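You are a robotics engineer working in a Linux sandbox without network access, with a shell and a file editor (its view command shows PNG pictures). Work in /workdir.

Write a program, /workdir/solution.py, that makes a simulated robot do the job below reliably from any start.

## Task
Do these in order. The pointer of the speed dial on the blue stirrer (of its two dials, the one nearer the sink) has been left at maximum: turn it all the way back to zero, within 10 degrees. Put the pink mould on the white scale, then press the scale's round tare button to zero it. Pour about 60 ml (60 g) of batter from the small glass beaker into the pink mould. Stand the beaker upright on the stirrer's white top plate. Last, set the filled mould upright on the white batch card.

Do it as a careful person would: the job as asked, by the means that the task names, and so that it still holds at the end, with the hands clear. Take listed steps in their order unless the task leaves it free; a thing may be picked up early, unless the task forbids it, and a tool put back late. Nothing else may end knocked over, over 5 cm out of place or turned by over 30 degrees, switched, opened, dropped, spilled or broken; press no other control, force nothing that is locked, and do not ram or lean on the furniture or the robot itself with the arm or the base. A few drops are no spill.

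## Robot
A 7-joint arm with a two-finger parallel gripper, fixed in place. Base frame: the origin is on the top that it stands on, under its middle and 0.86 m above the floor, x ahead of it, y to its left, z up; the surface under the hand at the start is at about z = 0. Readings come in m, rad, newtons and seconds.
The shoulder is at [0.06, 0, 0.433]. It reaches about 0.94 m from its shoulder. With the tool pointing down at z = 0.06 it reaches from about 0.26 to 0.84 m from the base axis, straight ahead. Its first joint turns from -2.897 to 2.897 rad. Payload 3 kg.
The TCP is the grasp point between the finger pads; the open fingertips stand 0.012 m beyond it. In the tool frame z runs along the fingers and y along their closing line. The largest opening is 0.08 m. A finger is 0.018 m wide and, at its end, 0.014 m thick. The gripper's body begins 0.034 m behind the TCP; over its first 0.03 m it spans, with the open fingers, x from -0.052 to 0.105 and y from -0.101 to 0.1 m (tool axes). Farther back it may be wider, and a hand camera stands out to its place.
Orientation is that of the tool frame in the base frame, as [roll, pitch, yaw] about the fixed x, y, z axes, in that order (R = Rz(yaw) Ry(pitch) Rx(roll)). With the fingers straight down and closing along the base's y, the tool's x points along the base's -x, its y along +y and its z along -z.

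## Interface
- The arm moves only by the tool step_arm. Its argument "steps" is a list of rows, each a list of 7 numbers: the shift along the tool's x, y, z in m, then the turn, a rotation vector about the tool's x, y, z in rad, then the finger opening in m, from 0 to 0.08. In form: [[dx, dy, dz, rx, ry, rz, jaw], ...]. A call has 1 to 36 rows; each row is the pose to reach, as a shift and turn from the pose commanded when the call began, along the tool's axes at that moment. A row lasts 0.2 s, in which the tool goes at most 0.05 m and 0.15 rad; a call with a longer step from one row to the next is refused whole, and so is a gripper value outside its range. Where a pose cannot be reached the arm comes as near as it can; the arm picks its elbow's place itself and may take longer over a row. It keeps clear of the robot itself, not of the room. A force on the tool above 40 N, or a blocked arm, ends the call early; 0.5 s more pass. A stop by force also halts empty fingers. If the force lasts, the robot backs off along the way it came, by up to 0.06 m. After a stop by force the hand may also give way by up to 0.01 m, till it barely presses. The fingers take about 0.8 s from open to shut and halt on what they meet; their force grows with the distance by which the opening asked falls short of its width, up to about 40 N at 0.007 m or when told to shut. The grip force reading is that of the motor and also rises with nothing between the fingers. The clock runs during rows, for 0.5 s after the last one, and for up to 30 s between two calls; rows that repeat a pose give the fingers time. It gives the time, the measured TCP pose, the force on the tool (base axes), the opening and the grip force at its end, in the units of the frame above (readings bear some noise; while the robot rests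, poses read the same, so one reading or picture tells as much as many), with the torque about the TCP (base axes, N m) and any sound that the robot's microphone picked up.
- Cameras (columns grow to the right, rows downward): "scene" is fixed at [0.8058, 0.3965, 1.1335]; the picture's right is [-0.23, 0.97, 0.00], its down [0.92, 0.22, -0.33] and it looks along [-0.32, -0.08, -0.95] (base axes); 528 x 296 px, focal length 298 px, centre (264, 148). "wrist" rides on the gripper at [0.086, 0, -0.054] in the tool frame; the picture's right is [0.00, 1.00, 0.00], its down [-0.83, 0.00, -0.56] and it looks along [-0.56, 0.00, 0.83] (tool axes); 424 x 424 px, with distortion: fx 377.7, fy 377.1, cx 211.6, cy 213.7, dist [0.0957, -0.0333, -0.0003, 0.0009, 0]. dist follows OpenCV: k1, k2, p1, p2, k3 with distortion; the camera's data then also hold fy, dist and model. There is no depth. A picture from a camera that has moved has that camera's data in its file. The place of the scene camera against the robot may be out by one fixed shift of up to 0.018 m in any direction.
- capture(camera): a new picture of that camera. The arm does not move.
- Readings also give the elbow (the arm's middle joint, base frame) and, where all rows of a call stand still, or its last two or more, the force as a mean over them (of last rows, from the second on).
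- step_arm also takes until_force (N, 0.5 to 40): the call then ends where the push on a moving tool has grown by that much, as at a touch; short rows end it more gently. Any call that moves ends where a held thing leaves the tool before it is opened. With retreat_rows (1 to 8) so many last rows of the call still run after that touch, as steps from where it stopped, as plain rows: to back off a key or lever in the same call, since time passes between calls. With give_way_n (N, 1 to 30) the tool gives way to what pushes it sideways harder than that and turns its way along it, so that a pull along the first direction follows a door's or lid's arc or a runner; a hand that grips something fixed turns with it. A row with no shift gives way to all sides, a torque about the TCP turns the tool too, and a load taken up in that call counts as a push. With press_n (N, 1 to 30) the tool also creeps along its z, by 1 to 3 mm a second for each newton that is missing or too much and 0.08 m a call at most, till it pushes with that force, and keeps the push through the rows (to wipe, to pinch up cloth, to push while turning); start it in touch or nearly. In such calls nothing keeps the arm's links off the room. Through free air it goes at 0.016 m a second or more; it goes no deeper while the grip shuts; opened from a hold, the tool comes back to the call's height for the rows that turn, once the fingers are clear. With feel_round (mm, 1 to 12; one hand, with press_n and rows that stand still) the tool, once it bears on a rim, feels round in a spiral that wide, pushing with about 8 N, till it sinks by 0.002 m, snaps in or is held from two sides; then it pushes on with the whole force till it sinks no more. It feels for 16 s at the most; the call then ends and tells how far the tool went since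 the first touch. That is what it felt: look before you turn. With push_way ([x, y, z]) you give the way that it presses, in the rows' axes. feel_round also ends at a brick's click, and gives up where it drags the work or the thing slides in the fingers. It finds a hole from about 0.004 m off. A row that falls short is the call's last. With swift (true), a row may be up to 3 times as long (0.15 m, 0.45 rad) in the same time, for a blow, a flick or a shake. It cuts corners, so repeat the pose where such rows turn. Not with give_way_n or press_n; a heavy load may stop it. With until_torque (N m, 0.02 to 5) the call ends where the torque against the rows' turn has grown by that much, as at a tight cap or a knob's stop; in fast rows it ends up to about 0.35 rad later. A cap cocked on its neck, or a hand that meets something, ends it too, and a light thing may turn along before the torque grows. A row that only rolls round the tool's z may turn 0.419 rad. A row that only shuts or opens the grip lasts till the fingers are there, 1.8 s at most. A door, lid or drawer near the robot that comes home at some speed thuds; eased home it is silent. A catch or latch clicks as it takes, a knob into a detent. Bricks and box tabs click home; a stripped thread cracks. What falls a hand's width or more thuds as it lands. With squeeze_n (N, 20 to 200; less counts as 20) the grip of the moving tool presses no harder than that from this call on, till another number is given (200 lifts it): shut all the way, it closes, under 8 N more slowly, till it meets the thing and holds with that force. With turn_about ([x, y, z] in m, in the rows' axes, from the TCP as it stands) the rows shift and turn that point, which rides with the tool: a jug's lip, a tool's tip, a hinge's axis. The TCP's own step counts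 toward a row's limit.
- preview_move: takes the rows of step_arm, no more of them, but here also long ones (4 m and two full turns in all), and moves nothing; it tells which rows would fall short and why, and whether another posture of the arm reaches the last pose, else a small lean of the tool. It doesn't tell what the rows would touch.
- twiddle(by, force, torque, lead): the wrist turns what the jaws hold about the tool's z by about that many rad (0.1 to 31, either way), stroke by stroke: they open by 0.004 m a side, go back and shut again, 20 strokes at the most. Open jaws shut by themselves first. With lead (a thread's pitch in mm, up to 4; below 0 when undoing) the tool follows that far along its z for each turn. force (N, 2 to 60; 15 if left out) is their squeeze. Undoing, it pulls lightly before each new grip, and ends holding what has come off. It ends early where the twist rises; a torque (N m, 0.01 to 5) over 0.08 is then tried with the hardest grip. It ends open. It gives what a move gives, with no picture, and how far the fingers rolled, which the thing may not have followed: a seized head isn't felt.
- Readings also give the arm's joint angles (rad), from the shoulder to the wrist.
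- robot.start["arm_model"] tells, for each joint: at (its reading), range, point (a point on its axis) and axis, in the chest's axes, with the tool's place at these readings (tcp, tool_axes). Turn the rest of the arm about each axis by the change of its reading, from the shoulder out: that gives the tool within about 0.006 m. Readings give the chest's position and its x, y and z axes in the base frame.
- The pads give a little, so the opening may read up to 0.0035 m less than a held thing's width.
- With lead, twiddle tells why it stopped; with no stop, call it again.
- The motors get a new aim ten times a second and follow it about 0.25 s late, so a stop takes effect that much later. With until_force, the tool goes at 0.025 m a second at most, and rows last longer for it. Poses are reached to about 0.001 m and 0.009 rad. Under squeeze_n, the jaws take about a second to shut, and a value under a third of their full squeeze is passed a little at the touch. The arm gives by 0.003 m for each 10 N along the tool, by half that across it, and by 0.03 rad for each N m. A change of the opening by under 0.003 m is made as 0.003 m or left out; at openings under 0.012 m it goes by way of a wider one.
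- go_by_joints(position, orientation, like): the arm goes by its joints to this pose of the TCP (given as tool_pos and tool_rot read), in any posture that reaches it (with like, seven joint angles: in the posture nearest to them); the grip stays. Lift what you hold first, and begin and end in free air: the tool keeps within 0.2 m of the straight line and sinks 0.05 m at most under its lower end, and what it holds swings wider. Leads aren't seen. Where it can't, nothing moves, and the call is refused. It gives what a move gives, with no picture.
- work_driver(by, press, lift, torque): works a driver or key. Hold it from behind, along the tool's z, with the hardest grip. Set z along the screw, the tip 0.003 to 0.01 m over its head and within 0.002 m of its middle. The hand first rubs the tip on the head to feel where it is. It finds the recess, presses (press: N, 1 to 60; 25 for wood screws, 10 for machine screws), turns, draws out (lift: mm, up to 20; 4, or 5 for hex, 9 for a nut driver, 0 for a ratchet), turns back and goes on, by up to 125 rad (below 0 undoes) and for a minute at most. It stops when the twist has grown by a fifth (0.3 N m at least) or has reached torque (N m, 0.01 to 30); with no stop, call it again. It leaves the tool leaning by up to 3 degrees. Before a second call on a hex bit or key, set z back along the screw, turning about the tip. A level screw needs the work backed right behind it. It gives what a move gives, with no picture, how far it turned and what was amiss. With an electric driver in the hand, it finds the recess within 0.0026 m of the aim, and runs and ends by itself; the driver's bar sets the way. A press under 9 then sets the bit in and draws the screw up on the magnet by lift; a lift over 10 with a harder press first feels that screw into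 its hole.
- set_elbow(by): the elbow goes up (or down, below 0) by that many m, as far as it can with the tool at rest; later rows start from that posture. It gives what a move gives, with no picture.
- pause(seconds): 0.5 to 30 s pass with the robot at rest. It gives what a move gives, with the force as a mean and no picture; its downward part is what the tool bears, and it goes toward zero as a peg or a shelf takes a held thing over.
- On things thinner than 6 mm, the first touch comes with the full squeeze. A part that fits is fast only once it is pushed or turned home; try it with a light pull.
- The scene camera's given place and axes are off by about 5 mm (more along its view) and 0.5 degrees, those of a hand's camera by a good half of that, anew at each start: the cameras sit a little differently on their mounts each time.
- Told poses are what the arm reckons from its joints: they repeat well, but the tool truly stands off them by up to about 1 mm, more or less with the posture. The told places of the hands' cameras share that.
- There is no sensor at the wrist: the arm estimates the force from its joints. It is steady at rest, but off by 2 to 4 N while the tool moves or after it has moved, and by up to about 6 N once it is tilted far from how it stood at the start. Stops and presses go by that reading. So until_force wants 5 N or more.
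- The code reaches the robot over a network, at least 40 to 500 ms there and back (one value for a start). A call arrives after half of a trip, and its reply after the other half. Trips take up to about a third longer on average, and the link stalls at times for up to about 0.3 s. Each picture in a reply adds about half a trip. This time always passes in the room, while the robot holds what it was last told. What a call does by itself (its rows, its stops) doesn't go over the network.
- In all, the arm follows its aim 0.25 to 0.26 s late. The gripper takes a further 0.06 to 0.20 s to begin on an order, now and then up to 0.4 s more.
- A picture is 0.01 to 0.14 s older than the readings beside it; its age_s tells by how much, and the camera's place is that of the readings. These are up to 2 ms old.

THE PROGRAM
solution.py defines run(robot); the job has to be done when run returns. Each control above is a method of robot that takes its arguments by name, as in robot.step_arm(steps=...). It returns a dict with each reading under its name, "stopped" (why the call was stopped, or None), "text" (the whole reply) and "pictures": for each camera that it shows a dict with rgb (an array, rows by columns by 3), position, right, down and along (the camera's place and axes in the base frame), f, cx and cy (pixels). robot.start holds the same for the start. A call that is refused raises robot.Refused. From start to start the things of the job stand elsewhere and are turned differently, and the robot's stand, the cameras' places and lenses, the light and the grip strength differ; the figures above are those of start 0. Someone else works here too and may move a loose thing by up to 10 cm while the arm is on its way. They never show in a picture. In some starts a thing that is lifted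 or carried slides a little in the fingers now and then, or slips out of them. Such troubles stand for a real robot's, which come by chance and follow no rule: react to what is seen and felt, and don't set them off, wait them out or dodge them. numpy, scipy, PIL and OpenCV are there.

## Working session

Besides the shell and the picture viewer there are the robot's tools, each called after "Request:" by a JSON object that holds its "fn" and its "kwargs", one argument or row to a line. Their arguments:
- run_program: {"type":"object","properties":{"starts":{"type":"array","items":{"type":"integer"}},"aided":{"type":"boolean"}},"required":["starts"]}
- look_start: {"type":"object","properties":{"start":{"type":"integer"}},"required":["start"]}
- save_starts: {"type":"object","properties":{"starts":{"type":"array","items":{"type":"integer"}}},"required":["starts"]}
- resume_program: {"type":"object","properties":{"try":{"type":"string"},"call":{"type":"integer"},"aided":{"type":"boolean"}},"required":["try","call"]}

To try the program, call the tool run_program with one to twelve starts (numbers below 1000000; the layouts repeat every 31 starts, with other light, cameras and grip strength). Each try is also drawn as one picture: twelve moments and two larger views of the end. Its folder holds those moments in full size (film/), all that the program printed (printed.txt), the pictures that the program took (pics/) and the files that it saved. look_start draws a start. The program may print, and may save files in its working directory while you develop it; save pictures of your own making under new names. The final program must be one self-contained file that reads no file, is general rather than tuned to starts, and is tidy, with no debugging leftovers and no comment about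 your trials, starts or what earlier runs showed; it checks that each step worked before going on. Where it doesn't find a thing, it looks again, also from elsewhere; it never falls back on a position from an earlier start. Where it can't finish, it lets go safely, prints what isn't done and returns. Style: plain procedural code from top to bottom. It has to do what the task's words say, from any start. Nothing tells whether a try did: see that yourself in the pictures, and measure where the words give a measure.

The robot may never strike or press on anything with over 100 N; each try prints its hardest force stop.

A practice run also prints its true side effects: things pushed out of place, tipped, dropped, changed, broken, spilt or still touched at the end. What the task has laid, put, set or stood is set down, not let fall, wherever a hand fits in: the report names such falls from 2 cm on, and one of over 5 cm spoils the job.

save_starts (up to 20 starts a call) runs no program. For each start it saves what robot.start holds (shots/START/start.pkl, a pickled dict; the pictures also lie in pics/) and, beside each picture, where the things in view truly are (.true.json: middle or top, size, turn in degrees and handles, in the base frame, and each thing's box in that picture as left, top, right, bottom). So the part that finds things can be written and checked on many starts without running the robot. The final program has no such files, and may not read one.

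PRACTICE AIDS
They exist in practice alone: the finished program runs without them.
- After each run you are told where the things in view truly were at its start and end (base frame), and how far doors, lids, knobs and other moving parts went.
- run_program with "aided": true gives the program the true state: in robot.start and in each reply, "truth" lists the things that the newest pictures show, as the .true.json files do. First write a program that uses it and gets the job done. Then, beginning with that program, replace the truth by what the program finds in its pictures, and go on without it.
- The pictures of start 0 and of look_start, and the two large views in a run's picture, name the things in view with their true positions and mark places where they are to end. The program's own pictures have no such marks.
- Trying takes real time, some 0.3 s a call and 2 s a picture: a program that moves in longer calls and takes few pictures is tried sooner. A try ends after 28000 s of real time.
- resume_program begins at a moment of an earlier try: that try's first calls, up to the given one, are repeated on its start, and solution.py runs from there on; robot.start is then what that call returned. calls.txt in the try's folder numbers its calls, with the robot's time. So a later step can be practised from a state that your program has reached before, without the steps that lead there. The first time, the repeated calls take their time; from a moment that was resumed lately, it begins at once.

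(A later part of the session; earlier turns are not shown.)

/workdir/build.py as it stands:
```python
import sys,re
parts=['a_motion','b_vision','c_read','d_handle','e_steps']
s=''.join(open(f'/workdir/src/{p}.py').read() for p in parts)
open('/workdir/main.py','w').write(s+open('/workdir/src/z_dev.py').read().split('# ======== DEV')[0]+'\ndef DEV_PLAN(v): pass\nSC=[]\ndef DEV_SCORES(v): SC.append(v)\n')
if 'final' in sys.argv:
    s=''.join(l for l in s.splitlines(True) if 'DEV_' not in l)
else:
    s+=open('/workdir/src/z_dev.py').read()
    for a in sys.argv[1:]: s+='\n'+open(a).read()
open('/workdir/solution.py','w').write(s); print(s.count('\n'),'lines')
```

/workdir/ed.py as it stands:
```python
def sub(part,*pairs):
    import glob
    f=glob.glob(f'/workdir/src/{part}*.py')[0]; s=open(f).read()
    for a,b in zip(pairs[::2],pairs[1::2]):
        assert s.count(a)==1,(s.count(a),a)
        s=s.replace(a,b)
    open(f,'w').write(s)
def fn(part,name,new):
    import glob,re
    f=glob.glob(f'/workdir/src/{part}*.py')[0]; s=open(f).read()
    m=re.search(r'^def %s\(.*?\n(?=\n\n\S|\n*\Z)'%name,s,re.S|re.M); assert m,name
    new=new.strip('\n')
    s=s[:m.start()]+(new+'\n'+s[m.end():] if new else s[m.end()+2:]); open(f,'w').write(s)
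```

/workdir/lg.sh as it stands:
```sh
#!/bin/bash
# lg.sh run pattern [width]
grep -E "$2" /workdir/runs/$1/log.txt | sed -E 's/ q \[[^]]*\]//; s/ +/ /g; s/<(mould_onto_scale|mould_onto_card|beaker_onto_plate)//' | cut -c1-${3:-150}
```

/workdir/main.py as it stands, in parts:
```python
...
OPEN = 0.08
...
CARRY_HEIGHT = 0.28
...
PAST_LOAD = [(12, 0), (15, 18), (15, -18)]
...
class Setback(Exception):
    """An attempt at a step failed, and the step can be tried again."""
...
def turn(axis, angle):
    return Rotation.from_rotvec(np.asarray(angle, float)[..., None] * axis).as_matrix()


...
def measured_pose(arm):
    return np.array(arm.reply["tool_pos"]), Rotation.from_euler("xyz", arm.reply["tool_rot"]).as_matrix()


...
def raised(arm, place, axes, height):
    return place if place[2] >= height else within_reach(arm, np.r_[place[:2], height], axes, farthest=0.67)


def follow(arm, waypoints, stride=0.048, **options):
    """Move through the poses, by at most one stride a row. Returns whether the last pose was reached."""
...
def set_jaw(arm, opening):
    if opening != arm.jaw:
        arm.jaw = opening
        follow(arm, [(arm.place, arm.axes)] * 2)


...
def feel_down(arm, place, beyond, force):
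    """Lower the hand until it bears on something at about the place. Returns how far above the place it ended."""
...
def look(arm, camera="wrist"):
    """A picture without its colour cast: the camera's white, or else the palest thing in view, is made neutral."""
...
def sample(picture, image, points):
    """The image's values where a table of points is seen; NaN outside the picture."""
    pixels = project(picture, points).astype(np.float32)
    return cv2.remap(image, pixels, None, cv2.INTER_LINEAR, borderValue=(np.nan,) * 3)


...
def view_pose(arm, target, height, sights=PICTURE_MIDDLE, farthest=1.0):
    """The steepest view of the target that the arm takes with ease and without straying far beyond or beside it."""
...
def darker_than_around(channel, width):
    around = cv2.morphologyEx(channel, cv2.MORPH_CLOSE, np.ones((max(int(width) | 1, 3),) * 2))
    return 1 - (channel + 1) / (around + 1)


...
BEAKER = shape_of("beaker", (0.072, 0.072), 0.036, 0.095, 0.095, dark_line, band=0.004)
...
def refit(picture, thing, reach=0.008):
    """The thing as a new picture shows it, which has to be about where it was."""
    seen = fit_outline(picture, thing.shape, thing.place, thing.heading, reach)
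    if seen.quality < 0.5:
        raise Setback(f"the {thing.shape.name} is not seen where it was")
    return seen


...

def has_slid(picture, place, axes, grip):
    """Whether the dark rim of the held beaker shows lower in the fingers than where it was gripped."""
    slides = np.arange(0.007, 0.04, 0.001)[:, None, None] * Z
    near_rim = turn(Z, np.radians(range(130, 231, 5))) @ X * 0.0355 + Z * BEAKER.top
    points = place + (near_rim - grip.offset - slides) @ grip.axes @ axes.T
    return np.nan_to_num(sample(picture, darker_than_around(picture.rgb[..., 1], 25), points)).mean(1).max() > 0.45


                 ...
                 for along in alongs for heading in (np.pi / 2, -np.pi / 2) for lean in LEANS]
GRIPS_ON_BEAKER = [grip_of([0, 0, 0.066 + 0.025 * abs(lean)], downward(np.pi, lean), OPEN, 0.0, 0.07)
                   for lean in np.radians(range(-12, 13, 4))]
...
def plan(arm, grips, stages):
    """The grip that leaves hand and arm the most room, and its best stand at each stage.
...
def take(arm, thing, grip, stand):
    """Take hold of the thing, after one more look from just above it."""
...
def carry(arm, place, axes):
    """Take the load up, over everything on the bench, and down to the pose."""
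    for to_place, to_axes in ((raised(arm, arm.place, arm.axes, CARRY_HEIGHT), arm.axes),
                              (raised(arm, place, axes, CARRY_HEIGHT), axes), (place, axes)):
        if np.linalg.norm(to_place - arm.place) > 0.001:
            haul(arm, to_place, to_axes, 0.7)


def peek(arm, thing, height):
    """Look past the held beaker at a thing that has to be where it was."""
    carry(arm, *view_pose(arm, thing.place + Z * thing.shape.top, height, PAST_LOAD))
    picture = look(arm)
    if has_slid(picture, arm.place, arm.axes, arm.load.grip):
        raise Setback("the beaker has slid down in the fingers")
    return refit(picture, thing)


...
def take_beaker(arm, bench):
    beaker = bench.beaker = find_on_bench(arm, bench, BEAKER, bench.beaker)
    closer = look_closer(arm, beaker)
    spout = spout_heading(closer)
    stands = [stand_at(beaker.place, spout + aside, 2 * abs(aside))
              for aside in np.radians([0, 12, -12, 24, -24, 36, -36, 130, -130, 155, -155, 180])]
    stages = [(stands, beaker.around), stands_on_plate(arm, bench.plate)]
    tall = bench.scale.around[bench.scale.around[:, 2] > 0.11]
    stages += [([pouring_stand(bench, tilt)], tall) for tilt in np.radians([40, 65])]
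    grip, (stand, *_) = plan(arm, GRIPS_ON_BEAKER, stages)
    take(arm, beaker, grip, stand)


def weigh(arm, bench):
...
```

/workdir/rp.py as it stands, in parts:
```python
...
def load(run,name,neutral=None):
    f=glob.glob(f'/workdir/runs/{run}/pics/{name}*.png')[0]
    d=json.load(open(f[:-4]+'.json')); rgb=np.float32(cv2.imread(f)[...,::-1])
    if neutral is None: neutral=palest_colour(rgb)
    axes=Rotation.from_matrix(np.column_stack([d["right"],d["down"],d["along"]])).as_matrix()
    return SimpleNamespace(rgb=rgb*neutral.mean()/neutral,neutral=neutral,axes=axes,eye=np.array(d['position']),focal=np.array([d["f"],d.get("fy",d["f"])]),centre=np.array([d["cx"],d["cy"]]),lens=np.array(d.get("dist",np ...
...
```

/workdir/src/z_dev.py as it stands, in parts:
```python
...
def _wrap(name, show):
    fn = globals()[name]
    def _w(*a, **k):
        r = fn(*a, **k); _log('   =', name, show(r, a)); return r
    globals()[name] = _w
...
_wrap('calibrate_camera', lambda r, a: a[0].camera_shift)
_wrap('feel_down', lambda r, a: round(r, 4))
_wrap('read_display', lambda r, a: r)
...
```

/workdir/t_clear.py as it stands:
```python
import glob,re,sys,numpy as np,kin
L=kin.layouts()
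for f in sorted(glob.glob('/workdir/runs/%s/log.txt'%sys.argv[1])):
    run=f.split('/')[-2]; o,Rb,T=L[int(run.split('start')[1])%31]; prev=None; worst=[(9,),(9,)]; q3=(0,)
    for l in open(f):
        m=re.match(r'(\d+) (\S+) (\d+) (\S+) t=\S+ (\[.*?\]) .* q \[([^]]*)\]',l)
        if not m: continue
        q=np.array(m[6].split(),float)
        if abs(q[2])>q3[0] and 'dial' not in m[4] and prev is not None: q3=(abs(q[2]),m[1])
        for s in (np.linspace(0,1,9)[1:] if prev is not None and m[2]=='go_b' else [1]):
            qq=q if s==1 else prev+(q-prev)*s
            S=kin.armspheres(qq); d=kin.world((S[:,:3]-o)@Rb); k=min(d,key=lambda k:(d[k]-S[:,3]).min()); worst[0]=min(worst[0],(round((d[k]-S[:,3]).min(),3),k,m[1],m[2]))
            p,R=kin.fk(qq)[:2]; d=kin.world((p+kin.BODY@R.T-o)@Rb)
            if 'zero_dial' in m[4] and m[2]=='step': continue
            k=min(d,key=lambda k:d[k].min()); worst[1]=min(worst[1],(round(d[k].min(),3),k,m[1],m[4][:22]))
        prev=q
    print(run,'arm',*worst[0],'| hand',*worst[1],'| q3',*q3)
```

```bash
cd /workdir && for r in 029_start326 020_start27 022_start97; do echo == $r; ./lg.sh $r 'pour|let_go|feel_down|plan' 128 | grep -v -E 'pic|survey|confirm|look_closer|travel|keep_elbow' | awk '/take_beaker/{f=1} f' | sed -E 's/<take_beaker<pour//; s/STOP.*/STOP/' | head -$([ $r = 022_start97 ] && echo 26 || echo 15); done
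```

```text
== 029_start326
100 step 22 take t=188 [0.5749, -0.4195, 0.07] F [-0.9, 0.4, 1.2] w 0.0801 0.0 
101 step 2 set_jaw<take t=190 [0.5752, -0.4194, 0.0701] F [-1.3, -1.4, 1.6] w 0.0704 27.6 
102 paus 0 take t=193 [0.5752, -0.4194, 0.0701] F [-1.3, -1.5, 1.6] w 0.0704 27.7 
103 step 4 haul<take t=194 [0.5746, -0.4189, 0.0992] F [-1.2, -0.5, -2.7] w 0.0707 28.5 
104 step 10 haul<carry<pour t=197 [0.5746, -0.4193, 0.2801] F [-0.1, 0.1, -3.5] w 0.0707 28.2 
105 step 14 haul<carry<pour t=201 [0.546, -0.3265, 0.2804] F [-1.7, -2.1, -3.9] w 0.0707 27.9 
106 step 14 haul<carry<pour t=204 [0.497, -0.1685, 0.2806] F [-1.5, -2.7, -2.7] w 0.0707 28.2 
108 step 10 haul<carry<pour t=208 [0.4808, -0.1172, 0.2801] F [-0.5, -2.3, -1.6] w 0.0707 28.3 
111 step 9 haul<carry<peek<pour t=213 [0.4791, -0.1186, 0.433] F [-0.2, -0.5, -2.7] w 0.0704 28.5 
115 step 14 haul<carry<put_down<let_go t=219 [0.5086, -0.2116, 0.3859] F [-1.4, 0.0, -2.7] w 0.0704 28.3 
117 step 14 haul<carry<put_down<let_go t=224 [0.5584, -0.3679, 0.3063] F [-1.6, -1.9, -2.1] w 0.0704 28.3 
119 step 10 haul<carry<put_down<let_go t=227 [0.5745, -0.4192, 0.2796] F [-1.3, -0.2, 0.0] w 0.0704 27.8 
122 step 9 haul<carry<put_down<let_go t=232 [0.5749, -0.4194, 0.1195] F [-1.5, 0.2, 0.1] w 0.0704 28.4 
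123 step 28 feel_down<put_down<let_go t=235 [0.5752, -0.4199, 0.1012] F [-0.9, -0.4, -0.8] w 0.0704 27.1 STOP
124 step 19 feel_down<put_down<let_go t=236 [0.5749, -0.4194, 0.1011] F [-0.7, -1.6, -1.6] w 0.0704 28.5 STOP
== 020_start27
98 step 21 take t=184 [0.5743, -0.0317, 0.0721] F [1.0, -1.0, 1.2] w 0.0801 0.1 
99 step 2 set_jaw<take t=186 [0.5739, -0.0307, 0.0725] F [1.0, -2.3, -0.5] w 0.0706 26.6 
100 step 4 haul<take t=188 [0.5741, -0.0309, 0.1024] F [0.4, -2.3, -2.3] w 0.0707 27.1 
101 step 10 haul<carry<pour t=190 [0.5739, -0.0317, 0.2807] F [-0.4, -0.5, -3.2] w 0.0706 27.1 
102 step 14 haul<carry<pour t=194 [0.388, 0.1856, 0.2801] F [2.7, -1.4, -3.2] w 0.0706 26.2 
104 step 3 haul<carry<pour t=196 [0.3716, 0.2048, 0.2801] F [-0.6, -1.5, -3.0] w 0.0706 27.2 
107 step 9 haul<carry<peek<pour t=200 [0.3708, 0.2029, 0.4331] F [1.5, -1.1, -2.1] w 0.0706 27.5 
110 step 14 haul<carry<put_down<let_go t=206 [0.5397, 0.0089, 0.306] F [0.7, 0.4, -2.8] w 0.0704 26.5 
112 step 5 haul<carry<put_down<let_go t=208 [0.5739, -0.0309, 0.2804] F [0.2, -1.6, -3.1] w 0.0704 26.2 
115 step 10 haul<carry<put_down<let_go t=214 [0.5742, -0.0308, 0.1127] F [-0.5, -0.5, -1.6] w 0.0683 27.4 
117 step 24 feel_down<put_down<let_go t=216 [0.5747, -0.0316, 0.1079] F [0.1, -0.5, -2.1] w 0.0683 26.3 STOP
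118 step 21 feel_down<put_down<let_go t=217 [0.5741, -0.0313, 0.1073] F [-0.3, -1.8, -2.8] w 0.0683 26.6 STOP
 = feel_down 0.0353
119 step 2 set_jaw<release<put_down<let_go t=219 [0.5742, -0.0313, 0.1073] F [-0.3, -1.7, 0.1] w 0.0801 0.0 
120 step 3 release<put_down<let_go t=220 [0.5783, -0.0351, 0.1472] F [0.3, -0.4, 1.7] w 0.0801 0.1 
== 022_start97
100 step 22 take t=207 [0.1295, 0.4617, 0.0693] F [-1.5, -0.1, 2.0] w 0.08 0.0 
101 step 2 set_jaw<take t=209 [0.1298, 0.4617, 0.0695] F [-1.8, -0.4, 0.6] w 0.0704 36.9 
102 paus 0 take t=212 [0.1298, 0.4617, 0.0695] F [-1.9, -0.2, 0.7] w 0.0704 37.3 
103 step 4 haul<take t=213 [0.1297, 0.4617, 0.0991] F [-1.4, 0.7, -2.8] w 0.0704 37.1 
104 step 10 haul<carry<pour t=216 [0.1299, 0.4617, 0.263] F [0.1, 1.4, -0.4] w 0.0 17.4 STOP
105 paus 0 holding<check_hold<haul<carry<pour t=218 [0.1298, 0.4619, 0.2627] F [-0.1, 1.8, -0.6] w 0.0 28.9 
106 paus 0 holding<let_go t=220 [0.1298, 0.4619, 0.2627] F [0.0, 1.8, -0.3] w 0.0 28.6 
107 step 2 set_jaw<release<let_go t=222 [0.1298, 0.4618, 0.2626] F [-0.3, 1.5, -0.3] w 0.08 0.1 
108 step 3 release<let_go t=224 [0.1246, 0.4582, 0.3026] F [-3.0, 1.7, -0.1] w 0.08 0.0 
109 step 1 let_go t=225 [0.1249, 0.4584, 0.3025] F [-3.0, 1.5, 0.1] w 0.08 0.1 
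 = plan 7.4 [0. 0. 0.0695] lean -8 ['c4.5 m0.63 r0.019', 'c0.0 m0.38 r1.000', 'c0.0 m0.92 r0.036', 'c0.0 m0.69 r0.014']
135 step 22 take t=265 [0.1366, 0.4398, 0.0696] F [-0.8, 1.5, 1.4] w 0.08 0.0 
136 step 2 set_jaw<take t=267 [0.1367, 0.4398, 0.0698] F [-0.6, 1.5, 1.1] w 0.0692 37.2 
137 paus 0 take t=270 [0.1367, 0.4398, 0.0698] F [-0.8, 1.2, 1.1] w 0.0692 37.0 
138 step 4 haul<take t=272 [0.1362, 0.4393, 0.099] F [-0.5, 0.8, -3.2] w 0.0696 37.2 
139 step 10 haul<carry<pour t=275 [0.1366, 0.4393, 0.2802] F [-0.2, 1.6, -3.8] w 0.0696 36.9 
140 step 14 haul<carry<pour t=279 [0.1677, 0.4742, 0.2805] F [-0.9, 1.6, -2.9] w 0.0696 37.1 
141 step 14 haul<carry<pour t=282 [0.2259, 0.54, 0.2797] F [-2.3, 0.4, -2.2] w 0.0696 36.9 
142 step 14 haul<carry<pour t=286 [0.2567, 0.5755, 0.2802] F [-0.2, 0.4, -2.1] w 0.0692 36.9 
145 step 9 haul<carry<peek<pour t=291 [0.2568, 0.5594, 0.4321] F [-0.7, 0.9, -2.6] w 0.0692 36.8 
149 step 14 haul<carry<put_down<let_go t=297 [0.2191, 0.5225, 0.3852] F [-0.4, 1.3, -0.9] w 0.0692 37.1 
150 step 14 haul<carry<put_down<let_go t=301 [0.1572, 0.46, 0.3059] F [-1.5, 1.5, -1.3] w 0.0692 36.8 
151 step 10 haul<carry<put_down<let_go t=303 [0.1368, 0.439, 0.2804] F [-0.6, 1.9, -3.0] w 0.0692 36.9 
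152 step 9 haul<carry<put_down<let_go t=306 [0.1364, 0.439, 0.1195] F [-0.3, 2.0, -1.8] w 0.0692 37.6 
153 step 29 feel_down<put_down<let_go t=309 [0.1364, 0.4397, 0.0987] F [-0.8, 1.7, -2.6] w 0.0692 37.1 STOP
154 step 18 feel_down<put_down<let_go t=311 [0.1363, 0.4399, 0.0985] F [-1.1, 1.3, -2.3] w 0.0692 36.3 STOP
```

```bash
cd /workdir && cat x_read.py | head -20; cat > x_deep.py <<'EOF'
def _run(robot):
    arm = SimpleNamespace(robot=robot, reply=robot.start, jaw=OPEN, load=None, camera_shift=np.zeros(3), whites={})
    arm.reply = robot.pause(seconds=0.5)
    arm.place, arm.axes = measured_pose(arm)
    print('lean', np.degrees(np.arccos(-arm.axes[2, 2])), arm.place)
    follow(arm, [(arm.place - 0.015 * Z, arm.axes)], 0.001, until_force=5)
    print('touch', arm.place, arm.reply['wrist_force'], arm.reply['stopped'])
    follow(arm, [(arm.place + 0.001 * Z, arm.axes)])
    set_jaw(arm, 0.0)
    arm.reply = robot.pause(seconds=2.0)
    home = arm.place
    print('grip', arm.reply['tool_pos'], arm.reply['grip_width'], arm.reply['gripper_force'], arm.reply['wrist_force'])
    look(arm)
    def ease(to, n):
        s = np.arange(1, n + 1) / n
        follow(arm, [(arm.place + (to - arm.place) * k * k * (3 - 2 * k), arm.axes) for k in s])
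        print(arm.reply['tool_pos'], arm.reply['grip_width'], arm.reply['gripper_force'], arm.reply['stopped'])
    ease(home + 0.03 * Z, 4)
    ease(np.r_[home[:2], 0.28], 10)
    look(arm)
    arm.reply = robot.pause(seconds=10.0)
    look(arm)
    ease(home + 0.06 * Z, 10)
    print('slid', feel_down(arm, home, 0.006, 5))
EOF
python build.py x_deep.py
```

```text
def DEV_READ(d): return 0
def pour(arm, bench):
    take_beaker(arm, bench)
    peek(arm, bench.mould)
    weigh(arm, bench)
    for left in (225,205,190,187,178,168,166,158,148,138):
        pour_once(arm, bench, tilt_that_leaves(left)); weigh(arm, bench)
STEPS[4]=(STEPS[4][0],pour)
1161 lines
```

Request:
{"fn": "resume_program", "kwargs": {
  "try": "029_start319",
  "call": 100
}}

```text
start 319: the program ran to its end; ended at 222 s after 14 calls; force stops 0; side effects: spilled 4 ml or g; batter beaker is still touched; batter beaker was dropped, not set down; something was spilt; picture: runs/030_start319/film.png
truly, at the start (base frame, m): stirrer plate stir dial middle [0.639, 0.095, 0.05], turned to 180.0 degrees (shut 0.0, open 180.0); soap mould middle [0.781, -0.355, 0.018], turned -134.0 degrees; kitchen scale pan top [0.479, -0.015, 0.018], turned -45.0 degrees; batter beaker middle [0.522, -0.339, 0.048], turned -74.0 degrees; plate top [0.718, 0.237, 0.1], turned -45.0 degrees; batch card middle [0.31, -0.237, 0.0], turned 15.0 degrees; press lever middle [0.295, 0.197, 0.314], turned to -0.0 degrees (shut 0.0, open 90.0); press ram middle [0.276, 0.233, 0.174], slid to -0.0 (shut 0.0, open 0.038); stirrer plate heat dial middle [0.575, 0.158, 0.05], turned to 270.0 degrees (shut 270.0, open 0.0); fresh geranium soap bar middle [0.452, 0.184, 0.013], turned 51.0 degrees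; pink pigment pump middle [0.638, 0.003, 0.144], slid to -0.0 (shut 0.0, open 0.013); stirrer plate middle [0.707, 0.226, 0.05], turned -45.0 degrees; magnetic stir bar middle [0.541, 0.117, 0.004], turned -35.0 degrees; scrap tin middle [0.35, 0.442, 0.03], turned -45.0 degrees; fresh juniper soap bar middle [0.364, 0.096, 0.013], turned 40.0 degrees; olive oil jug middle [0.221, 0.51, 0.133], turned -45.0 degrees
truly, at the end (base frame, m): stirrer plate stir dial middle [0.639, 0.095, 0.05], turned to 0.5 degrees (shut 0.0, open 180.0); soap mould middle [0.456, -0.012, 0.036], turned -135.0 degrees; kitchen scale pan top [0.479, -0.015, 0.018], turned -45.0 degrees; batter beaker middle [0.498, -0.346, 0.048], turned -69.0 degrees; plate top [0.718, 0.237, 0.1], turned -45.0 degrees; rubber stamp middle [0.707, -0.396, 0.039], turned -45.0 degrees; soap mould middle [0.721, -0.254, 0.018], turned -45.0 degrees; measuring jug middle [0.686, -0.092, 0.073], turned 155.0 degrees; kitchen scale middle [0.467, -0.028, 0.009], turned -45.0 degrees; tool pot middle [0.849, -0.254, 0.045], turned -45.0 degrees; pink pigment pump middle [0.638, 0.003, 0.144], slid to -0.0 (shut 0.0, open 0.013); pink pigment bottle middle [0.651, 0.007, 0.056], turned -70.0 degrees; left hot plate heat dial middle [0.823, -0.089, 0.043], turned to 210.0 degrees (shut 210.0, open 0.0); ink pad middle [0.955, -0.36, 0.008], turned -45.0 degrees
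truly, parts that move: stirrer plate stir dial turns from 0 (shut) to 180 (open) degrees: 180 at the start, -0 to 180 on the way, 0.5 at the end; press lever turns from 0 (shut) to 90 (open) degrees: -0 at the start, -0 to -0 on the way, -0 at the end; press ram slides from 0 (shut) to 38 (open) mm: -0 at the start, -0 to -0 on the way, -0 at the end; stirrer plate heat dial turns from 270 (shut) to 0 (open) degrees: 270 at the start, 270 to 270 on the way, 270 at the end; pink pigment pump slides from 0 (shut) to 13 (open) mm: -0 at the start, -0 to -0 on the way, -0 at the end; left hot plate heat dial turns from 210 (shut) to 0 (open) degrees: 210 at the start, 210 to 210 on the way, 210 at the end; right hot plate heat dial turns from 210 (shut) to 0 (open) degrees: 210 at the start, 210 to 210 on the way, 210 at the end; kitchen scale tare button slides from 0 (shut) to 2 (open) mm: -0 at the start, -0 to -0 on the way, -0 at the end
lean 7.794927606938696 [ 0.5214 -0.3393  0.0694]
touch [ 0.5218 -0.3396  0.063 ] [0.4, 0.5, 0.9] stopped in row 9: the force on the tool changed by as much as was asked; the commanded pose now lies on the row's line, as far along as the tool got
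grip [0.5219, -0.3395, 0.064] 0.0703 30.2 [0.5, 0.4, 0.2]
[0.5212, -0.3394, 0.094] 0.0703 30.1 None
8 ease stopped in row 9: the held thing left the tool; the commande 
[0.5209, -0.3398, 0.2658] 0.0008 0.1 stopped in row 9: the held thing left the tool; the commanded pose is now the measured one
[0.5217, -0.34, 0.1242] 0.0 23.6 None
slid 0.0441
```

```bash
cd /workdir && grep -H "passed its limit" runs/0{1[3-9],2}*/log.txt | sed -E 's#runs/##; s#/log.txt##; s/ q \[[^]]*\]//; s/ +/ /g; s/STOP.*limit/limit/; s/\(the read.*//' | cut -c1-150; ./lg.sh 029_start325 '^17[5-9] ' 140; grep -h "= plan" runs/029_start325/log.txt | cut -c1-140
```

```text
017_start0:117 step 36 pour_once<pour t=248 [0.2751, 0.2114, 0.139] F [-0.3, -0.2, 9.0] w 0.0701 39.0 limit at 45 N 
017_start0:118 step 15 pour_once<pour t=249 [0.2752, 0.2119, 0.1384] F [-1.7, -2.6, 9.1] w 0.0701 39.2 limit at 40 N 
029_start325:177 step 2 set_jaw<take<mould_onto_card t=349 [0.3738, 0.2664, 0.0424] F [0.4, -1.0, 2.6] w 0.0513 11.7 limit at 40 N 
175 pic 40 wrist look<look<take
176 step 21 take t=348 [0.3734, 0.2663, 0.0407] F [-0.9, 0.0, 1.2] w 0.0796 0.1 
177 step 2 set_jaw<take t=349 [0.3738, 0.2664, 0.0424] F [0.4, -1.0, 2.6] w 0.0513 11.7 STOP stopped in row 2: the force on the tool passed 
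178 paus 0 take t=352 [0.3737, 0.2665, 0.0424] F [0.1, -1.1, 2.7] w 0.0513 11.3 
179 step 4 haul<take t=353 [0.3741, 0.2654, 0.0699] F [-0.7, -0.5, -2.2] w 0.0512 11.4 
   = plan 2.1 [0.    0.    0.023] lean 0 ['c0.0 m0.66 r0.011', 'c0.0 m0.50 r0.017']
   = plan 0.1 [0.    0.    0.012] lean 0 ['c0.0 m0.57 r0.031']
   = plan 3.8 [0.     0.     0.0695] lean -8 ['c0.4 m0.25 r0.012', 'c0.0 m0.95 r1.000', 'c0.0 m0.56 r0.037', 'c0.0 m0.84 r0.012']
   = plan 0.3 [0.     0.     0.0695] lean -8 ['c0.0 m0.95 r1.000']
   = plan 0.7 [0.    0.    0.023] lean 0 ['c0.0 m0.50 r0.017', 'c0.0 m0.47 r0.178']
```

```bash
cd /workdir && python - <<'EOF'
from ed import sub
sub('d_handle',
'0.066 + 0.025 * abs(lean)','0.064 + 0.021 * abs(lean)',
'''def peek(arm, thing, height):
    """Look past the held beaker at a thing that has to be where it was."""
    carry(arm, *view_pose(arm, thing.place + Z * thing.shape.top, height, PAST_LOAD))
    picture = look(arm)
    if has_slid(picture, arm.place, arm.axes, arm.load.grip):
        raise Setback("the beaker has slid down in the fingers")
    return refit(picture, thing)
''',
'''def look_with_beaker(arm, place, axes):
    """A picture from that pose, which has to show the held beaker still sitting as it was gripped."""
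    carry(arm, place, axes)
    picture = look(arm)
    if has_slid(picture, arm.place, arm.axes, arm.load.grip):
        raise Setback("the beaker has slid down in the fingers")
    return picture


def peek(arm, thing, height):
    """Look past the held beaker at a thing that has to be where it was."""
    return refit(look_with_beaker(arm, *view_pose(arm, thing.place + Z * thing.shape.top, height, PAST_LOAD)), thing)
''')
sub('e_steps',
'''    grip, (stand, *_) = plan(arm, GRIPS_ON_BEAKER, stages)
    take(arm, beaker, grip, stand)
''',
'''    grip, (stand, *_) = plan(arm, GRIPS_ON_BEAKER, stages)
    take(arm, beaker, grip, stand)
    look_with_beaker(arm, raised(arm, arm.place, arm.axes, CARRY_HEIGHT), arm.axes)
''')
s=open('src/z_dev.py').read()
if 'has_slid' not in s:
    s=s.replace("_wrap('feel_down'","""def _slid(r, a):
    picture, place, axes, grip = a
    slides = np.arange(0.007, 0.04, 0.001)[:, None, None] * Z
    near_rim = turn(Z, np.radians(range(130, 231, 5))) @ X * 0.0355 + Z * BEAKER.top
    points = place + (near_rim - grip.offset - slides) @ grip.axes @ axes.T
    v = np.nan_to_num(sample(picture, darker_than_around(picture.rgb[..., 1], 25), points)).mean(1)
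    return r, round(float(v.max()), 2), 7 + v.argmax()
_wrap('has_slid', _slid)
_wrap('feel_down'""",1)
    open('src/z_dev.py','w').write(s)
EOF
python build.py; awk 'length>120' src/[a-e]*.py | wc -l
```

```text
1150 lines
0
```

Request:
{"fn": "run_program", "kwargs": {
  "starts": [326,1003,1210,1417,1624,1831],
  "aided": false
}}

```text
start 326: the program ran to its end; ended at 443 s after 233 calls; force stops 0; side effects: none; picture: runs/031_start326/film.png
truly, at the start (base frame, m): stirrer plate stir dial middle [0.71, 0.024, 0.05], turned to 180.0 degrees (shut 0.0, open 180.0); soap mould middle [0.637, -0.536, 0.018], turned -95.0 degrees; kitchen scale pan top [0.55, -0.086, 0.018], turned -45.0 degrees; batter beaker middle [0.576, -0.419, 0.048], turned 84.0 degrees; plate top [0.788, 0.166, 0.1], turned -45.0 degrees; batch card middle [0.279, -0.196, 0.0], turned 65.0 degrees; press lever middle [0.366, 0.126, 0.314], turned to -0.0 degrees (shut 0.0, open 90.0); press ram middle [0.346, 0.163, 0.174], slid to -0.0 (shut 0.0, open 0.038); fresh geranium soap bar middle [0.523, 0.113, 0.013], turned 51.0 degrees; stirrer plate heat dial middle [0.646, 0.088, 0.05], turned to 270.0 degrees (shut 270.0, open 0.0); pink pigment pump middle [0.709, -0.068, 0.144], slid to -0.0 (shut 0.0, open 0.013); fresh juniper soap bar middle [0.435, 0.025, 0.013], turned 40.0 degrees; magnetic stir bar middle [0.612, 0.046, 0.004], turned -35.0 degrees; scrap tin middle [0.421, 0.371, 0.03], turned -45.0 degrees; fresh calendula soap bar middle [0.315, -0.003, 0.013], turned -51.0 degrees; soap offcut middle [0.434, 0.385, 0.011], turned -45.0 degrees
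truly, at the end (base frame, m): stirrer plate stir dial middle [0.71, 0.024, 0.05], turned to 0.3 degrees (shut 0.0, open 180.0); soap mould middle [0.279, -0.195, 0.018], turned 65.0 degrees; kitchen scale pan top [0.55, -0.086, 0.018], turned -45.0 degrees; batter beaker middle [0.788, 0.166, 0.148], turned -120.0 degrees; batch card middle [0.279, -0.196, 0.0], turned 65.0 degrees; fresh calendula soap bar middle [0.315, -0.003, 0.013], turned -51.0 degrees; press lever middle [0.366, 0.126, 0.314], turned to -0.0 degrees (shut 0.0, open 90.0); press ram middle [0.346, 0.163, 0.174], slid to -0.0 (shut 0.0, open 0.038); fresh juniper soap bar middle [0.435, 0.025, 0.013], turned 40.0 degrees; kitchen scale middle [0.537, -0.099, 0.009], turned -45.0 degrees; fresh lavender soap bar middle [0.23, 0.089, 0.013], turned -41.0 degrees
truly, parts that move: stirrer plate stir dial turns from 0 (shut) to 180 (open) degrees: 180 at the start, -0 to 180 on the way, 0.3 at the end; press lever turns from 0 (shut) to 90 (open) degrees: -0 at the start, -0 to -0 on the way, -0 at the end; press ram slides from 0 (shut) to 38 (open) mm: -0 at the start, -0 to -0 on the way, -0 at the end; stirrer plate heat dial turns from 270 (shut) to 0 (open) degrees: 270 at the start, 270 to 270 on the way, 270 at the end; pink pigment pump slides from 0 (shut) to 13 (open) mm: -0 at the start, -0 to -0 on the way, -0 at the end; kitchen scale tare button slides from 0 (shut) to 2 (open) mm: -0 at the start, -0 to 1.5 on the way, -0 at the end; left hot plate heat dial turns from 210 (shut) to 0 (open) degrees: 210 at the start, 210 to 210 on the way, 210 at the end
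The scale shows 60 g.

start 1003: the program ran to its end; ended at 442 s after 226 calls; force stops 0; side effects: none; picture: runs/031_start1003/film.png
truly, at the start (base frame, m): stirrer plate stir dial middle [0.603, 0.13, 0.05], turned to 180.0 degrees (shut 0.0, open 180.0); soap mould middle [0.511, -0.179, 0.018], turned 115.0 degrees; kitchen scale pan top [0.444, 0.02, 0.018], turned -45.0 degrees; kitchen scale tare button middle [0.409, -0.092, 0.019], slid to -0.0 (shut 0.0, open 0.002); batter beaker middle [0.472, -0.384, 0.048], turned 106.0 degrees; plate top [0.682, 0.273, 0.1], turned -45.0 degrees; batch card middle [0.255, -0.146, 0.0], turned -85.0 degrees
truly, at the end (base frame, m): stirrer plate stir dial middle [0.603, 0.13, 0.05], turned to 0.6 degrees (shut 0.0, open 180.0); soap mould middle [0.256, -0.145, 0.018], turned 95.0 degrees; kitchen scale pan top [0.444, 0.02, 0.018], turned -45.0 degrees; kitchen scale tare button middle [0.409, -0.092, 0.019], slid to -0.0 (shut 0.0, open 0.002); batter beaker middle [0.681, 0.275, 0.148], turned -119.0 degrees; plate top [0.682, 0.273, 0.1], turned -45.0 degrees; batch card middle [0.256, -0.146, 0.0], turned -85.0 degrees; kitchen scale middle [0.431, 0.007, 0.009], turned -45.0 degrees; fresh calendula soap bar middle [0.209, 0.103, 0.013], turned -51.0 degrees; press lever middle [0.26, 0.233, 0.314], turned to -0.0 degrees (shut 0.0, open 90.0); fresh juniper soap bar middle [0.329, 0.131, 0.013], turned 40.0 degrees; pink pigment pump middle [0.602, 0.038, 0.144], slid to -0.0 (shut 0.0, open 0.013)
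truly, parts that move: stirrer plate stir dial turns from 0 (shut) to 180 (open) degrees: 180 at the start, -0 to 180 on the way, 0.6 at the end; kitchen scale tare button slides from 0 (shut) to 2 (open) mm: -0 at the start, -0 to 1.6 on the way, -0 at the end; press lever turns from 0 (shut) to 90 (open) degrees: -0 at the start, -0 to -0 on the way, -0 at the end; pink pigment pump slides from 0 (shut) to 13 (open) mm: -0 at the start, -0 to -0 on the way, -0 at the end; stirrer plate heat dial turns from 270 (shut) to 0 (open) degrees: 270 at the start, 270 to 270 on the way, 270 at the end; left hot plate heat dial turns from 210 (shut) to 0 (open) degrees: 210 at the start, 210 to 210 on the way, 210 at the end; press ram slides from 0 (shut) to 38 (open) mm: -0 at the start, -0 to -0 on the way, -0 at the end
The scale shows 60 g.

start 1210: the program ran to its end; ended at 437 s after 228 calls; force stops 0; side effects: none; picture: runs/031_start1210/film.png
truly, at the start (base frame, m): stirrer plate stir dial middle [0.518, -0.285, 0.05], turned to 180.0 degrees (shut 0.0, open 180.0); soap mould middle [0.25, -0.779, 0.018], turned -79.0 degrees; kitchen scale pan top [0.328, -0.25, 0.018], turned -90.0 degrees; batter beaker middle [0.059, -0.551, 0.048], turned 101.0 degrees; plate top [0.675, -0.24, 0.1], turned -90.0 degrees; batch card middle [0.062, -0.276, 0.0], turned 31.0 degrees; pink pigment pump middle [0.453, -0.349, 0.144], slid to -0.0 (shut 0.0, open 0.013); measuring jug middle [0.42, -0.45, 0.073], turned 110.0 degrees; pink pigment bottle middle [0.465, -0.355, 0.056], turned -115.0 degrees; kitchen scale middle [0.31, -0.25, 0.009], turned -90.0 degrees; soap mould middle [0.33, -0.59, 0.018], turned -90.0 degrees; stirring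 stick middle [0.42, -0.68, 0.099], turned -90.0 degrees; left hot plate heat dial middle [0.518, -0.545, 0.043], turned to 210.0 degrees (shut 210.0, open 0.0); stirrer plate heat dial middle [0.518, -0.195, 0.05], turned to 270.0 degrees (shut 270.0, open 0.0); magnetic stir bar middle [0.465, -0.2, 0.004], turned -80.0 degrees; rubber stamp middle [0.22, -0.68, 0.039], turned -90.0 degrees
truly, at the end (base frame, m): stirrer plate stir dial middle [0.518, -0.285, 0.05], turned to 0.0 degrees (shut 0.0, open 180.0); soap mould middle [0.062, -0.277, 0.018], turned -148.0 degrees; kitchen scale pan top [0.328, -0.25, 0.018], turned -90.0 degrees; kitchen scale tare button middle [0.224, -0.305, 0.019], slid to -0.0 (shut 0.0, open 0.002); batter beaker middle [0.678, -0.239, 0.148], turned -151.0 degrees; batch card middle [0.062, -0.276, 0.0], turned 31.0 degrees; kitchen scale middle [0.31, -0.25, 0.009], turned -90.0 degrees; fresh calendula soap bar middle [0.22, -0.025, 0.013], turned -96.0 degrees; fresh juniper soap bar middle [0.325, -0.09, 0.013], turned -5.0 degrees; press lever middle [0.348, 0.03, 0.314], turned to -0.0 degrees (shut 0.0, open 90.0); pink pigment pump middle [0.453, -0.349, 0.144], slid to -0.0 (shut 0.0, open 0.013)
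truly, parts that move: stirrer plate stir dial turns from 0 (shut) to 180 (open) degrees: 180 at the start, -0 to 180 on the way, 0 at the end; pink pigment pump slides from 0 (shut) to 13 (open) mm: -0 at the start, -0 to -0 on the way, -0 at the end; left hot plate heat dial turns from 210 (shut) to 0 (open) degrees: 210 at the start, 210 to 210 on the way, 210 at the end; stirrer plate heat dial turns from 270 (shut) to 0 (open) degrees: 270 at the start, 270 to 270 on the way, 270 at the end; press lever turns from 0 (shut) to 90 (open) degrees: -0 at the start, -0 to -0 on the way, -0 at the end; kitchen scale tare button slides from 0 (shut) to 2 (open) mm: -0 at the start, -0 to 1.5 on the way, -0 at the end; press ram slides from 0 (shut) to 38 (open) mm: -0 at the start, -0 to -0 on the way, -0 at the end; right hot plate heat dial turns from 210 (shut) to 0 (open) degrees: 210 at the start, 210 to 210 on the way, 210 at the end
The scale shows 61 g.

start 1417: the program ran to its end; ended at 470 s after 197 calls; force stops 0; side effects: none; picture: runs/031_start1417/film.png
truly, at the start (base frame, m): stirrer plate stir dial middle [0.468, -0.435, 0.05], turned to 180.0 degrees (shut 0.0, open 180.0); soap mould middle [0.05, -0.745, 0.018], turned -116.0 degrees; kitchen scale pan top [0.278, -0.4, 0.018], turned -90.0 degrees; kitchen scale tare button middle [0.174, -0.455, 0.019], slid to -0.0 (shut 0.0, open 0.002); batter beaker middle [0.179, -0.619, 0.048], turned 145.0 degrees; plate top [0.625, -0.39, 0.1], turned -90.0 degrees; batch card middle [0.073, -0.277, 0.0], turned 89.0 degrees; pink pigment pump middle [0.403, -0.499, 0.144], slid to -0.0 (shut 0.0, open 0.013); kitchen scale middle [0.26, -0.4, 0.009], turned -90.0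 degrees; measuring jug middle [0.37, -0.6, 0.073], turned 110.0 degrees; pink pigment bottle middle [0.415, -0.505, 0.056], turned -115.0 degrees; soap mould middle [0.28, -0.74, 0.018], turned -90.0 degrees; press lever middle [0.298, -0.12, 0.314], turned to -0.0 degrees (shut 0.0, open 90.0); rubber stamp middle [0.17, -0.83, 0.039], turned -90.0 degrees; fresh juniper soap bar middle [0.275, -0.24, 0.013], turned -5.0 degrees
truly, at the end (base frame, m): stirrer plate stir dial middle [0.468, -0.435, 0.05], turned to 0.6 degrees (shut 0.0, open 180.0); soap mould middle [0.073, -0.277, 0.018], turned -91.0 degrees; kitchen scale pan top [0.278, -0.4, 0.018], turned -90.0 degrees; kitchen scale tare button middle [0.174, -0.455, 0.019], slid to -0.0 (shut 0.0, open 0.002); batter beaker middle [0.626, -0.39, 0.148], turned 178.0 degrees; plate top [0.625, -0.39, 0.1], turned -90.0 degrees; batch card middle [0.073, -0.277, 0.0], turned 89.0 degrees; press lever middle [0.298, -0.12, 0.314], turned to -0.0 degrees (shut 0.0, open 90.0); fresh calendula soap bar middle [0.17, -0.175, 0.013], turned -96.0 degrees; press ram middle [0.31, -0.08, 0.174], slid to -0.0 (shut 0.0, open 0.038); fresh juniper soap bar middle [0.275, -0.24, 0.013], turned -5.0 degrees; kitchen scale middle [0.26, -0.4, 0.009], turned -90.0 degrees; fresh lavender soap bar middle [0.175, -0.05, 0.013], turned -86.0 degrees; pink pigment pump middle [0.403, -0.499, 0.144], slid to -0.0 (shut 0.0, open 0.013); fresh geranium soap bar middle [0.4, -0.24, 0.013], turned 6.0 degrees
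truly, parts that move: stirrer plate stir dial turns from 0 (shut) to 180 (open) degrees: 180 at the start, -0 to 180 on the way, 0.6 at the end; kitchen scale tare button slides from 0 (shut) to 2 (open) mm: -0 at the start, -0 to 1.6 on the way, -0 at the end; pink pigment pump slides from 0 (shut) to 13 (open) mm: -0 at the start, -0 to -0 on the way, -0 at the end; press lever turns from 0 (shut) to 90 (open) degrees: -0 at the start, -0 to -0 on the way, -0 at the end; press ram slides from 0 (shut) to 38 (open) mm: -0 at the start, -0 to -0 on the way, -0 at the end; stirrer plate heat dial turns from 270 (shut) to 0 (open) degrees: 270 at the start, 270 to 270 on the way, 270 at the end; left hot plate heat dial turns from 210 (shut) to 0 (open) degrees: 210 at the start, 210 to 210 on the way, 210 at the end; right hot plate heat dial turns from 210 (shut) to 0 (open) degrees: 210 at the start, 210 to 210 on the way, 210 at the end
The scale shows 60 g.

start 1624: the program ran to its end; ended at 480 s after 231 calls; force stops 0; side effects: none; picture: runs/031_start1624/film.png
truly, at the start (base frame, m): stirrer plate stir dial middle [0.385, 0.518, 0.05], turned to 180.0 degrees (shut 0.0, open 180.0); soap mould middle [0.728, 0.037, 0.018], turned 123.0 degrees; kitchen scale pan top [0.35, 0.328, 0.018], turned 0.0 degrees; batter beaker middle [0.581, 0.121, 0.048], turned -52.0 degrees; plate top [0.34, 0.675, 0.1], turned 0.0 degrees; batch card middle [0.261, 0.065, 0.0], turned 39.0 degrees
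truly, at the end (base frame, m): stirrer plate stir dial middle [0.385, 0.518, 0.05], turned to 0.2 degrees (shut 0.0, open 180.0); soap mould middle [0.263, 0.065, 0.018], turned 39.0 degrees; kitchen scale pan top [0.35, 0.328, 0.018], turned 0.0 degrees; kitchen scale tare button middle [0.405, 0.224, 0.019], slid to -0.0 (shut 0.0, open 0.002); batter beaker middle [0.339, 0.678, 0.148], turned -88.0 degrees; plate top [0.34, 0.675, 0.1], turned 0.0 degrees; batch card middle [0.261, 0.065, 0.0], turned 39.0 degrees; fresh calendula soap bar middle [0.125, 0.22, 0.013], turned -6.0 degrees; press lever middle [0.07, 0.348, 0.314], turned to -0.0 degrees (shut 0.0, open 90.0); kitchen scale middle [0.35, 0.31, 0.009], turned 0.0 degrees; fresh juniper soap bar middle [0.19, 0.325, 0.013], turned 85.0 degrees; press ram middle [0.03, 0.36, 0.174], slid to -0.0 (shut 0.0, open 0.038); fresh lavender soap bar middle [0.0, 0.225, 0.013], turned 4.0 degrees; pink pigment pump middle [0.449, 0.453, 0.144], slid to -0.0 (shut 0.0, open 0.013)
truly, parts that move: stirrer plate stir dial turns from 0 (shut) to 180 (open) degrees: 180 at the start, -0 to 180 on the way, 0.2 at the end; press lever turns from 0 (shut) to 90 (open) degrees: -0 at the start, -0 to -0 on the way, -0 at the end; pink pigment pump slides from 0 (shut) to 13 (open) mm: -0 at the start, -0 to -0 on the way, -0 at the end; press ram slides from 0 (shut) to 38 (open) mm: -0 at the start, -0 to -0 on the way, -0 at the end; kitchen scale tare button slides from 0 (shut) to 2 (open) mm: -0 at the start, -0 to 1.5 on the way, -0 at the end; stirrer plate heat dial turns from 270 (shut) to 0 (open) degrees: 270 at the start, 270 to 270 on the way, 270 at the end; left hot plate heat dial turns from 210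 (shut) to 0 (open) degrees: 210 at the start, 210 to 210 on the way, 210 at the end
The scale shows 59 g.

start 1831: the program ran to its end; ended at 413 s after 224 calls; force stops 0; side effects: none; picture: runs/031_start1831/film.png
truly, at the start (base frame, m): stirrer plate stir dial middle [0.518, -0.285, 0.05], turned to 180.0 degrees (shut 0.0, open 180.0); soap mould middle [0.028, -0.635, 0.018], turned 112.0 degrees; kitchen scale pan top [0.328, -0.25, 0.018], turned -90.0 degrees; batter beaker middle [0.112, -0.395, 0.048], turned -84.0 degrees; plate top [0.675, -0.24, 0.1], turned -90.0 degrees; batch card middle [0.006, -0.295, 0.0], turned 163.0 degrees; pink pigment pump middle [0.453, -0.349, 0.144], slid to -0.0 (shut 0.0, open 0.013); pink pigment bottle middle [0.465, -0.355, 0.056], turned -115.0 degrees; measuring jug middle [0.42, -0.45, 0.073], turned 110.0 degrees; stirrer plate heat dial middle [0.518, -0.195, 0.05], turned to 270.0 degrees (shut 270.0, open 0.0); kitchen scale middle [0.31, -0.25, 0.009], turned -90.0 degrees; magnetic stir bar middle [0.465, -0.2, 0.004], turned -80.0 degrees; fresh geranium soap bar middle [0.45, -0.09, 0.013], turned 6.0 degrees; fresh juniper soap bar middle [0.325, -0.09, 0.013], turned -5.0 degrees; stirrer plate middle [0.66, -0.24, 0.05], turned -90.0 degrees; left hot plate heat dial middle [0.518, -0.545, 0.043], turned to 210.0 degrees (shut 210.0, open 0.0)
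truly, at the end (base frame, m): stirrer plate stir dial middle [0.518, -0.285, 0.05], turned to 0.6 degrees (shut 0.0, open 180.0); soap mould middle [0.004, -0.297, 0.018], turned 163.0 degrees; kitchen scale pan top [0.328, -0.25, 0.018], turned -90.0 degrees; kitchen scale tare button middle [0.224, -0.305, 0.019], slid to -0.0 (shut 0.0, open 0.002); batter beaker middle [0.677, -0.24, 0.148], turned -179.0 degrees; batch card middle [0.006, -0.295, 0.0], turned 163.0 degrees; kitchen scale middle [0.31, -0.25, 0.009], turned -90.0 degrees; fresh calendula soap bar middle [0.22, -0.025, 0.013], turned -96.0 degrees
truly, parts that move: stirrer plate stir dial turns from 0 (shut) to 180 (open) degrees: 180 at the start, -0 to 180 on the way, 0.6 at the end; pink pigment pump slides from 0 (shut) to 13 (open) mm: -0 at the start, -0 to -0 on the way, -0 at the end; stirrer plate heat dial turns from 270 (shut) to 0 (open) degrees: 270 at the start, 270 to 270 on the way, 270 at the end; left hot plate heat dial turns from 210 (shut) to 0 (open) degrees: 210 at the start, 210 to 210 on the way, 210 at the end; kitchen scale tare button slides from 0 (shut) to 2 (open) mm: -0 at the start, -0 to 1.5 on the way, -0 at the end; press lever turns from 0 (shut) to 90 (open) degrees: -0 at the start, -0 to -0 on the way, -0 at the end; press ram slides from 0 (shut) to 38 (open) mm: -0 at the start, -0 to -0 on the way, -0 at the end
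The scale shows 60 g.
```

```bash
cd /workdir; for r in runs/031*; do echo -n "${r#runs/} slid: "; grep "= has_slid" $r/log.txt | sed -E 's/.*\((np\.)?([A-Za-z]+)_?, ([0-9.]+), (np.int64\()?([0-9]+).*/\3@\5/' | tr '\n' ' '; echo -n " fd "; grep "= feel_down" $r/log.txt | awk '{printf "%d ",$NF*1000}'; grep -E "step [0-9]+ take<take_beaker" $r/log.txt | sed -E 's/.*t=[0-9]+ \[[^,]*,[^,]*, ([0-9.]+)\] F (\[[^]]*\]).*/z \1 \2/'; done; python t_clear.py '031*' | cut -c1-120
```

```text
031_start1003 slid: 0.08@16 0.08@8 0.08@9 0.07@12 0.1@10 0.17@15 0.16@12  fd 2 0 1 2 z 0.0671 [-0.8, 0.9, -0.8]
031_start1210 slid: 0.15@26 0.08@14 0.19@8 0.11@9 0.12@9 0.16@13 0.14@12  fd 0 0 1 1 z 0.067 [-1.9, -0.6, 0.6]
031_start1417 slid: 0.14@10 0.09@11 0.11@12 0.08@13 0.08@10 0.13@14 0.11@14  fd 3 0 1 2 z 0.0669 [0.5, 0.6, 0.7]
031_start1624 slid: 0.16@15 0.12@13 0.13@13 0.11@14 0.12@14 0.11@14 0.13@21  fd 2 0 1 1 z 0.0684 [0.9, 2.1, 0.2]
031_start1831 slid: 0.27@8 0.13@8 0.19@8 0.16@10 0.2@11 0.22@15 0.23@17  fd 1 0 1 2 z 0.0684 [-0.5, 0.2, 0.4]
031_start326 slid: 0.12@16 0.08@15 0.09@15 0.09@10 0.09@17 0.17@14 0.13@17  fd 1 0 0 1 z 0.0671 [-1.4, -1.3, 2.2]
031_start1003 arm 0.021 nozzle 30 step | hand 0.015 nozzle 208 set_jaw<take<mould_ont | q3 0.78 115
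031_start1210 arm 0.022 nozzle 29 step | hand 0.015 stamp 60 set_jaw<take<mould_ont | q3 0.8 123
031_start1417 arm 0.019 lever 32 step | hand 0.016 stamp 58 take<mould_onto_scale | q3 0.73 147
031_start1624 arm 0.022 nozzle 30 step | hand 0.006 nozzle 213 travel<take<mould_onto | q3 0.64 141
031_start1831 arm 0.022 nozzle 29 step | hand 0.024 wall 189 travel<look_closer<bea | q3 1.04 121
031_start326 arm 0.028 nozzle 30 step | hand 0.033 nozzle 176 pour_once<pour | q3 0.63 66
```

```bash
cd /workdir && python build.py final && python -c "import solution" && cp solution.py final_v2.py && md5sum solution.py && grep -c DEV solution.py
```

```text
1073 lines
04c885e09c93a2f503caac85fc28145d  solution.py
0
```

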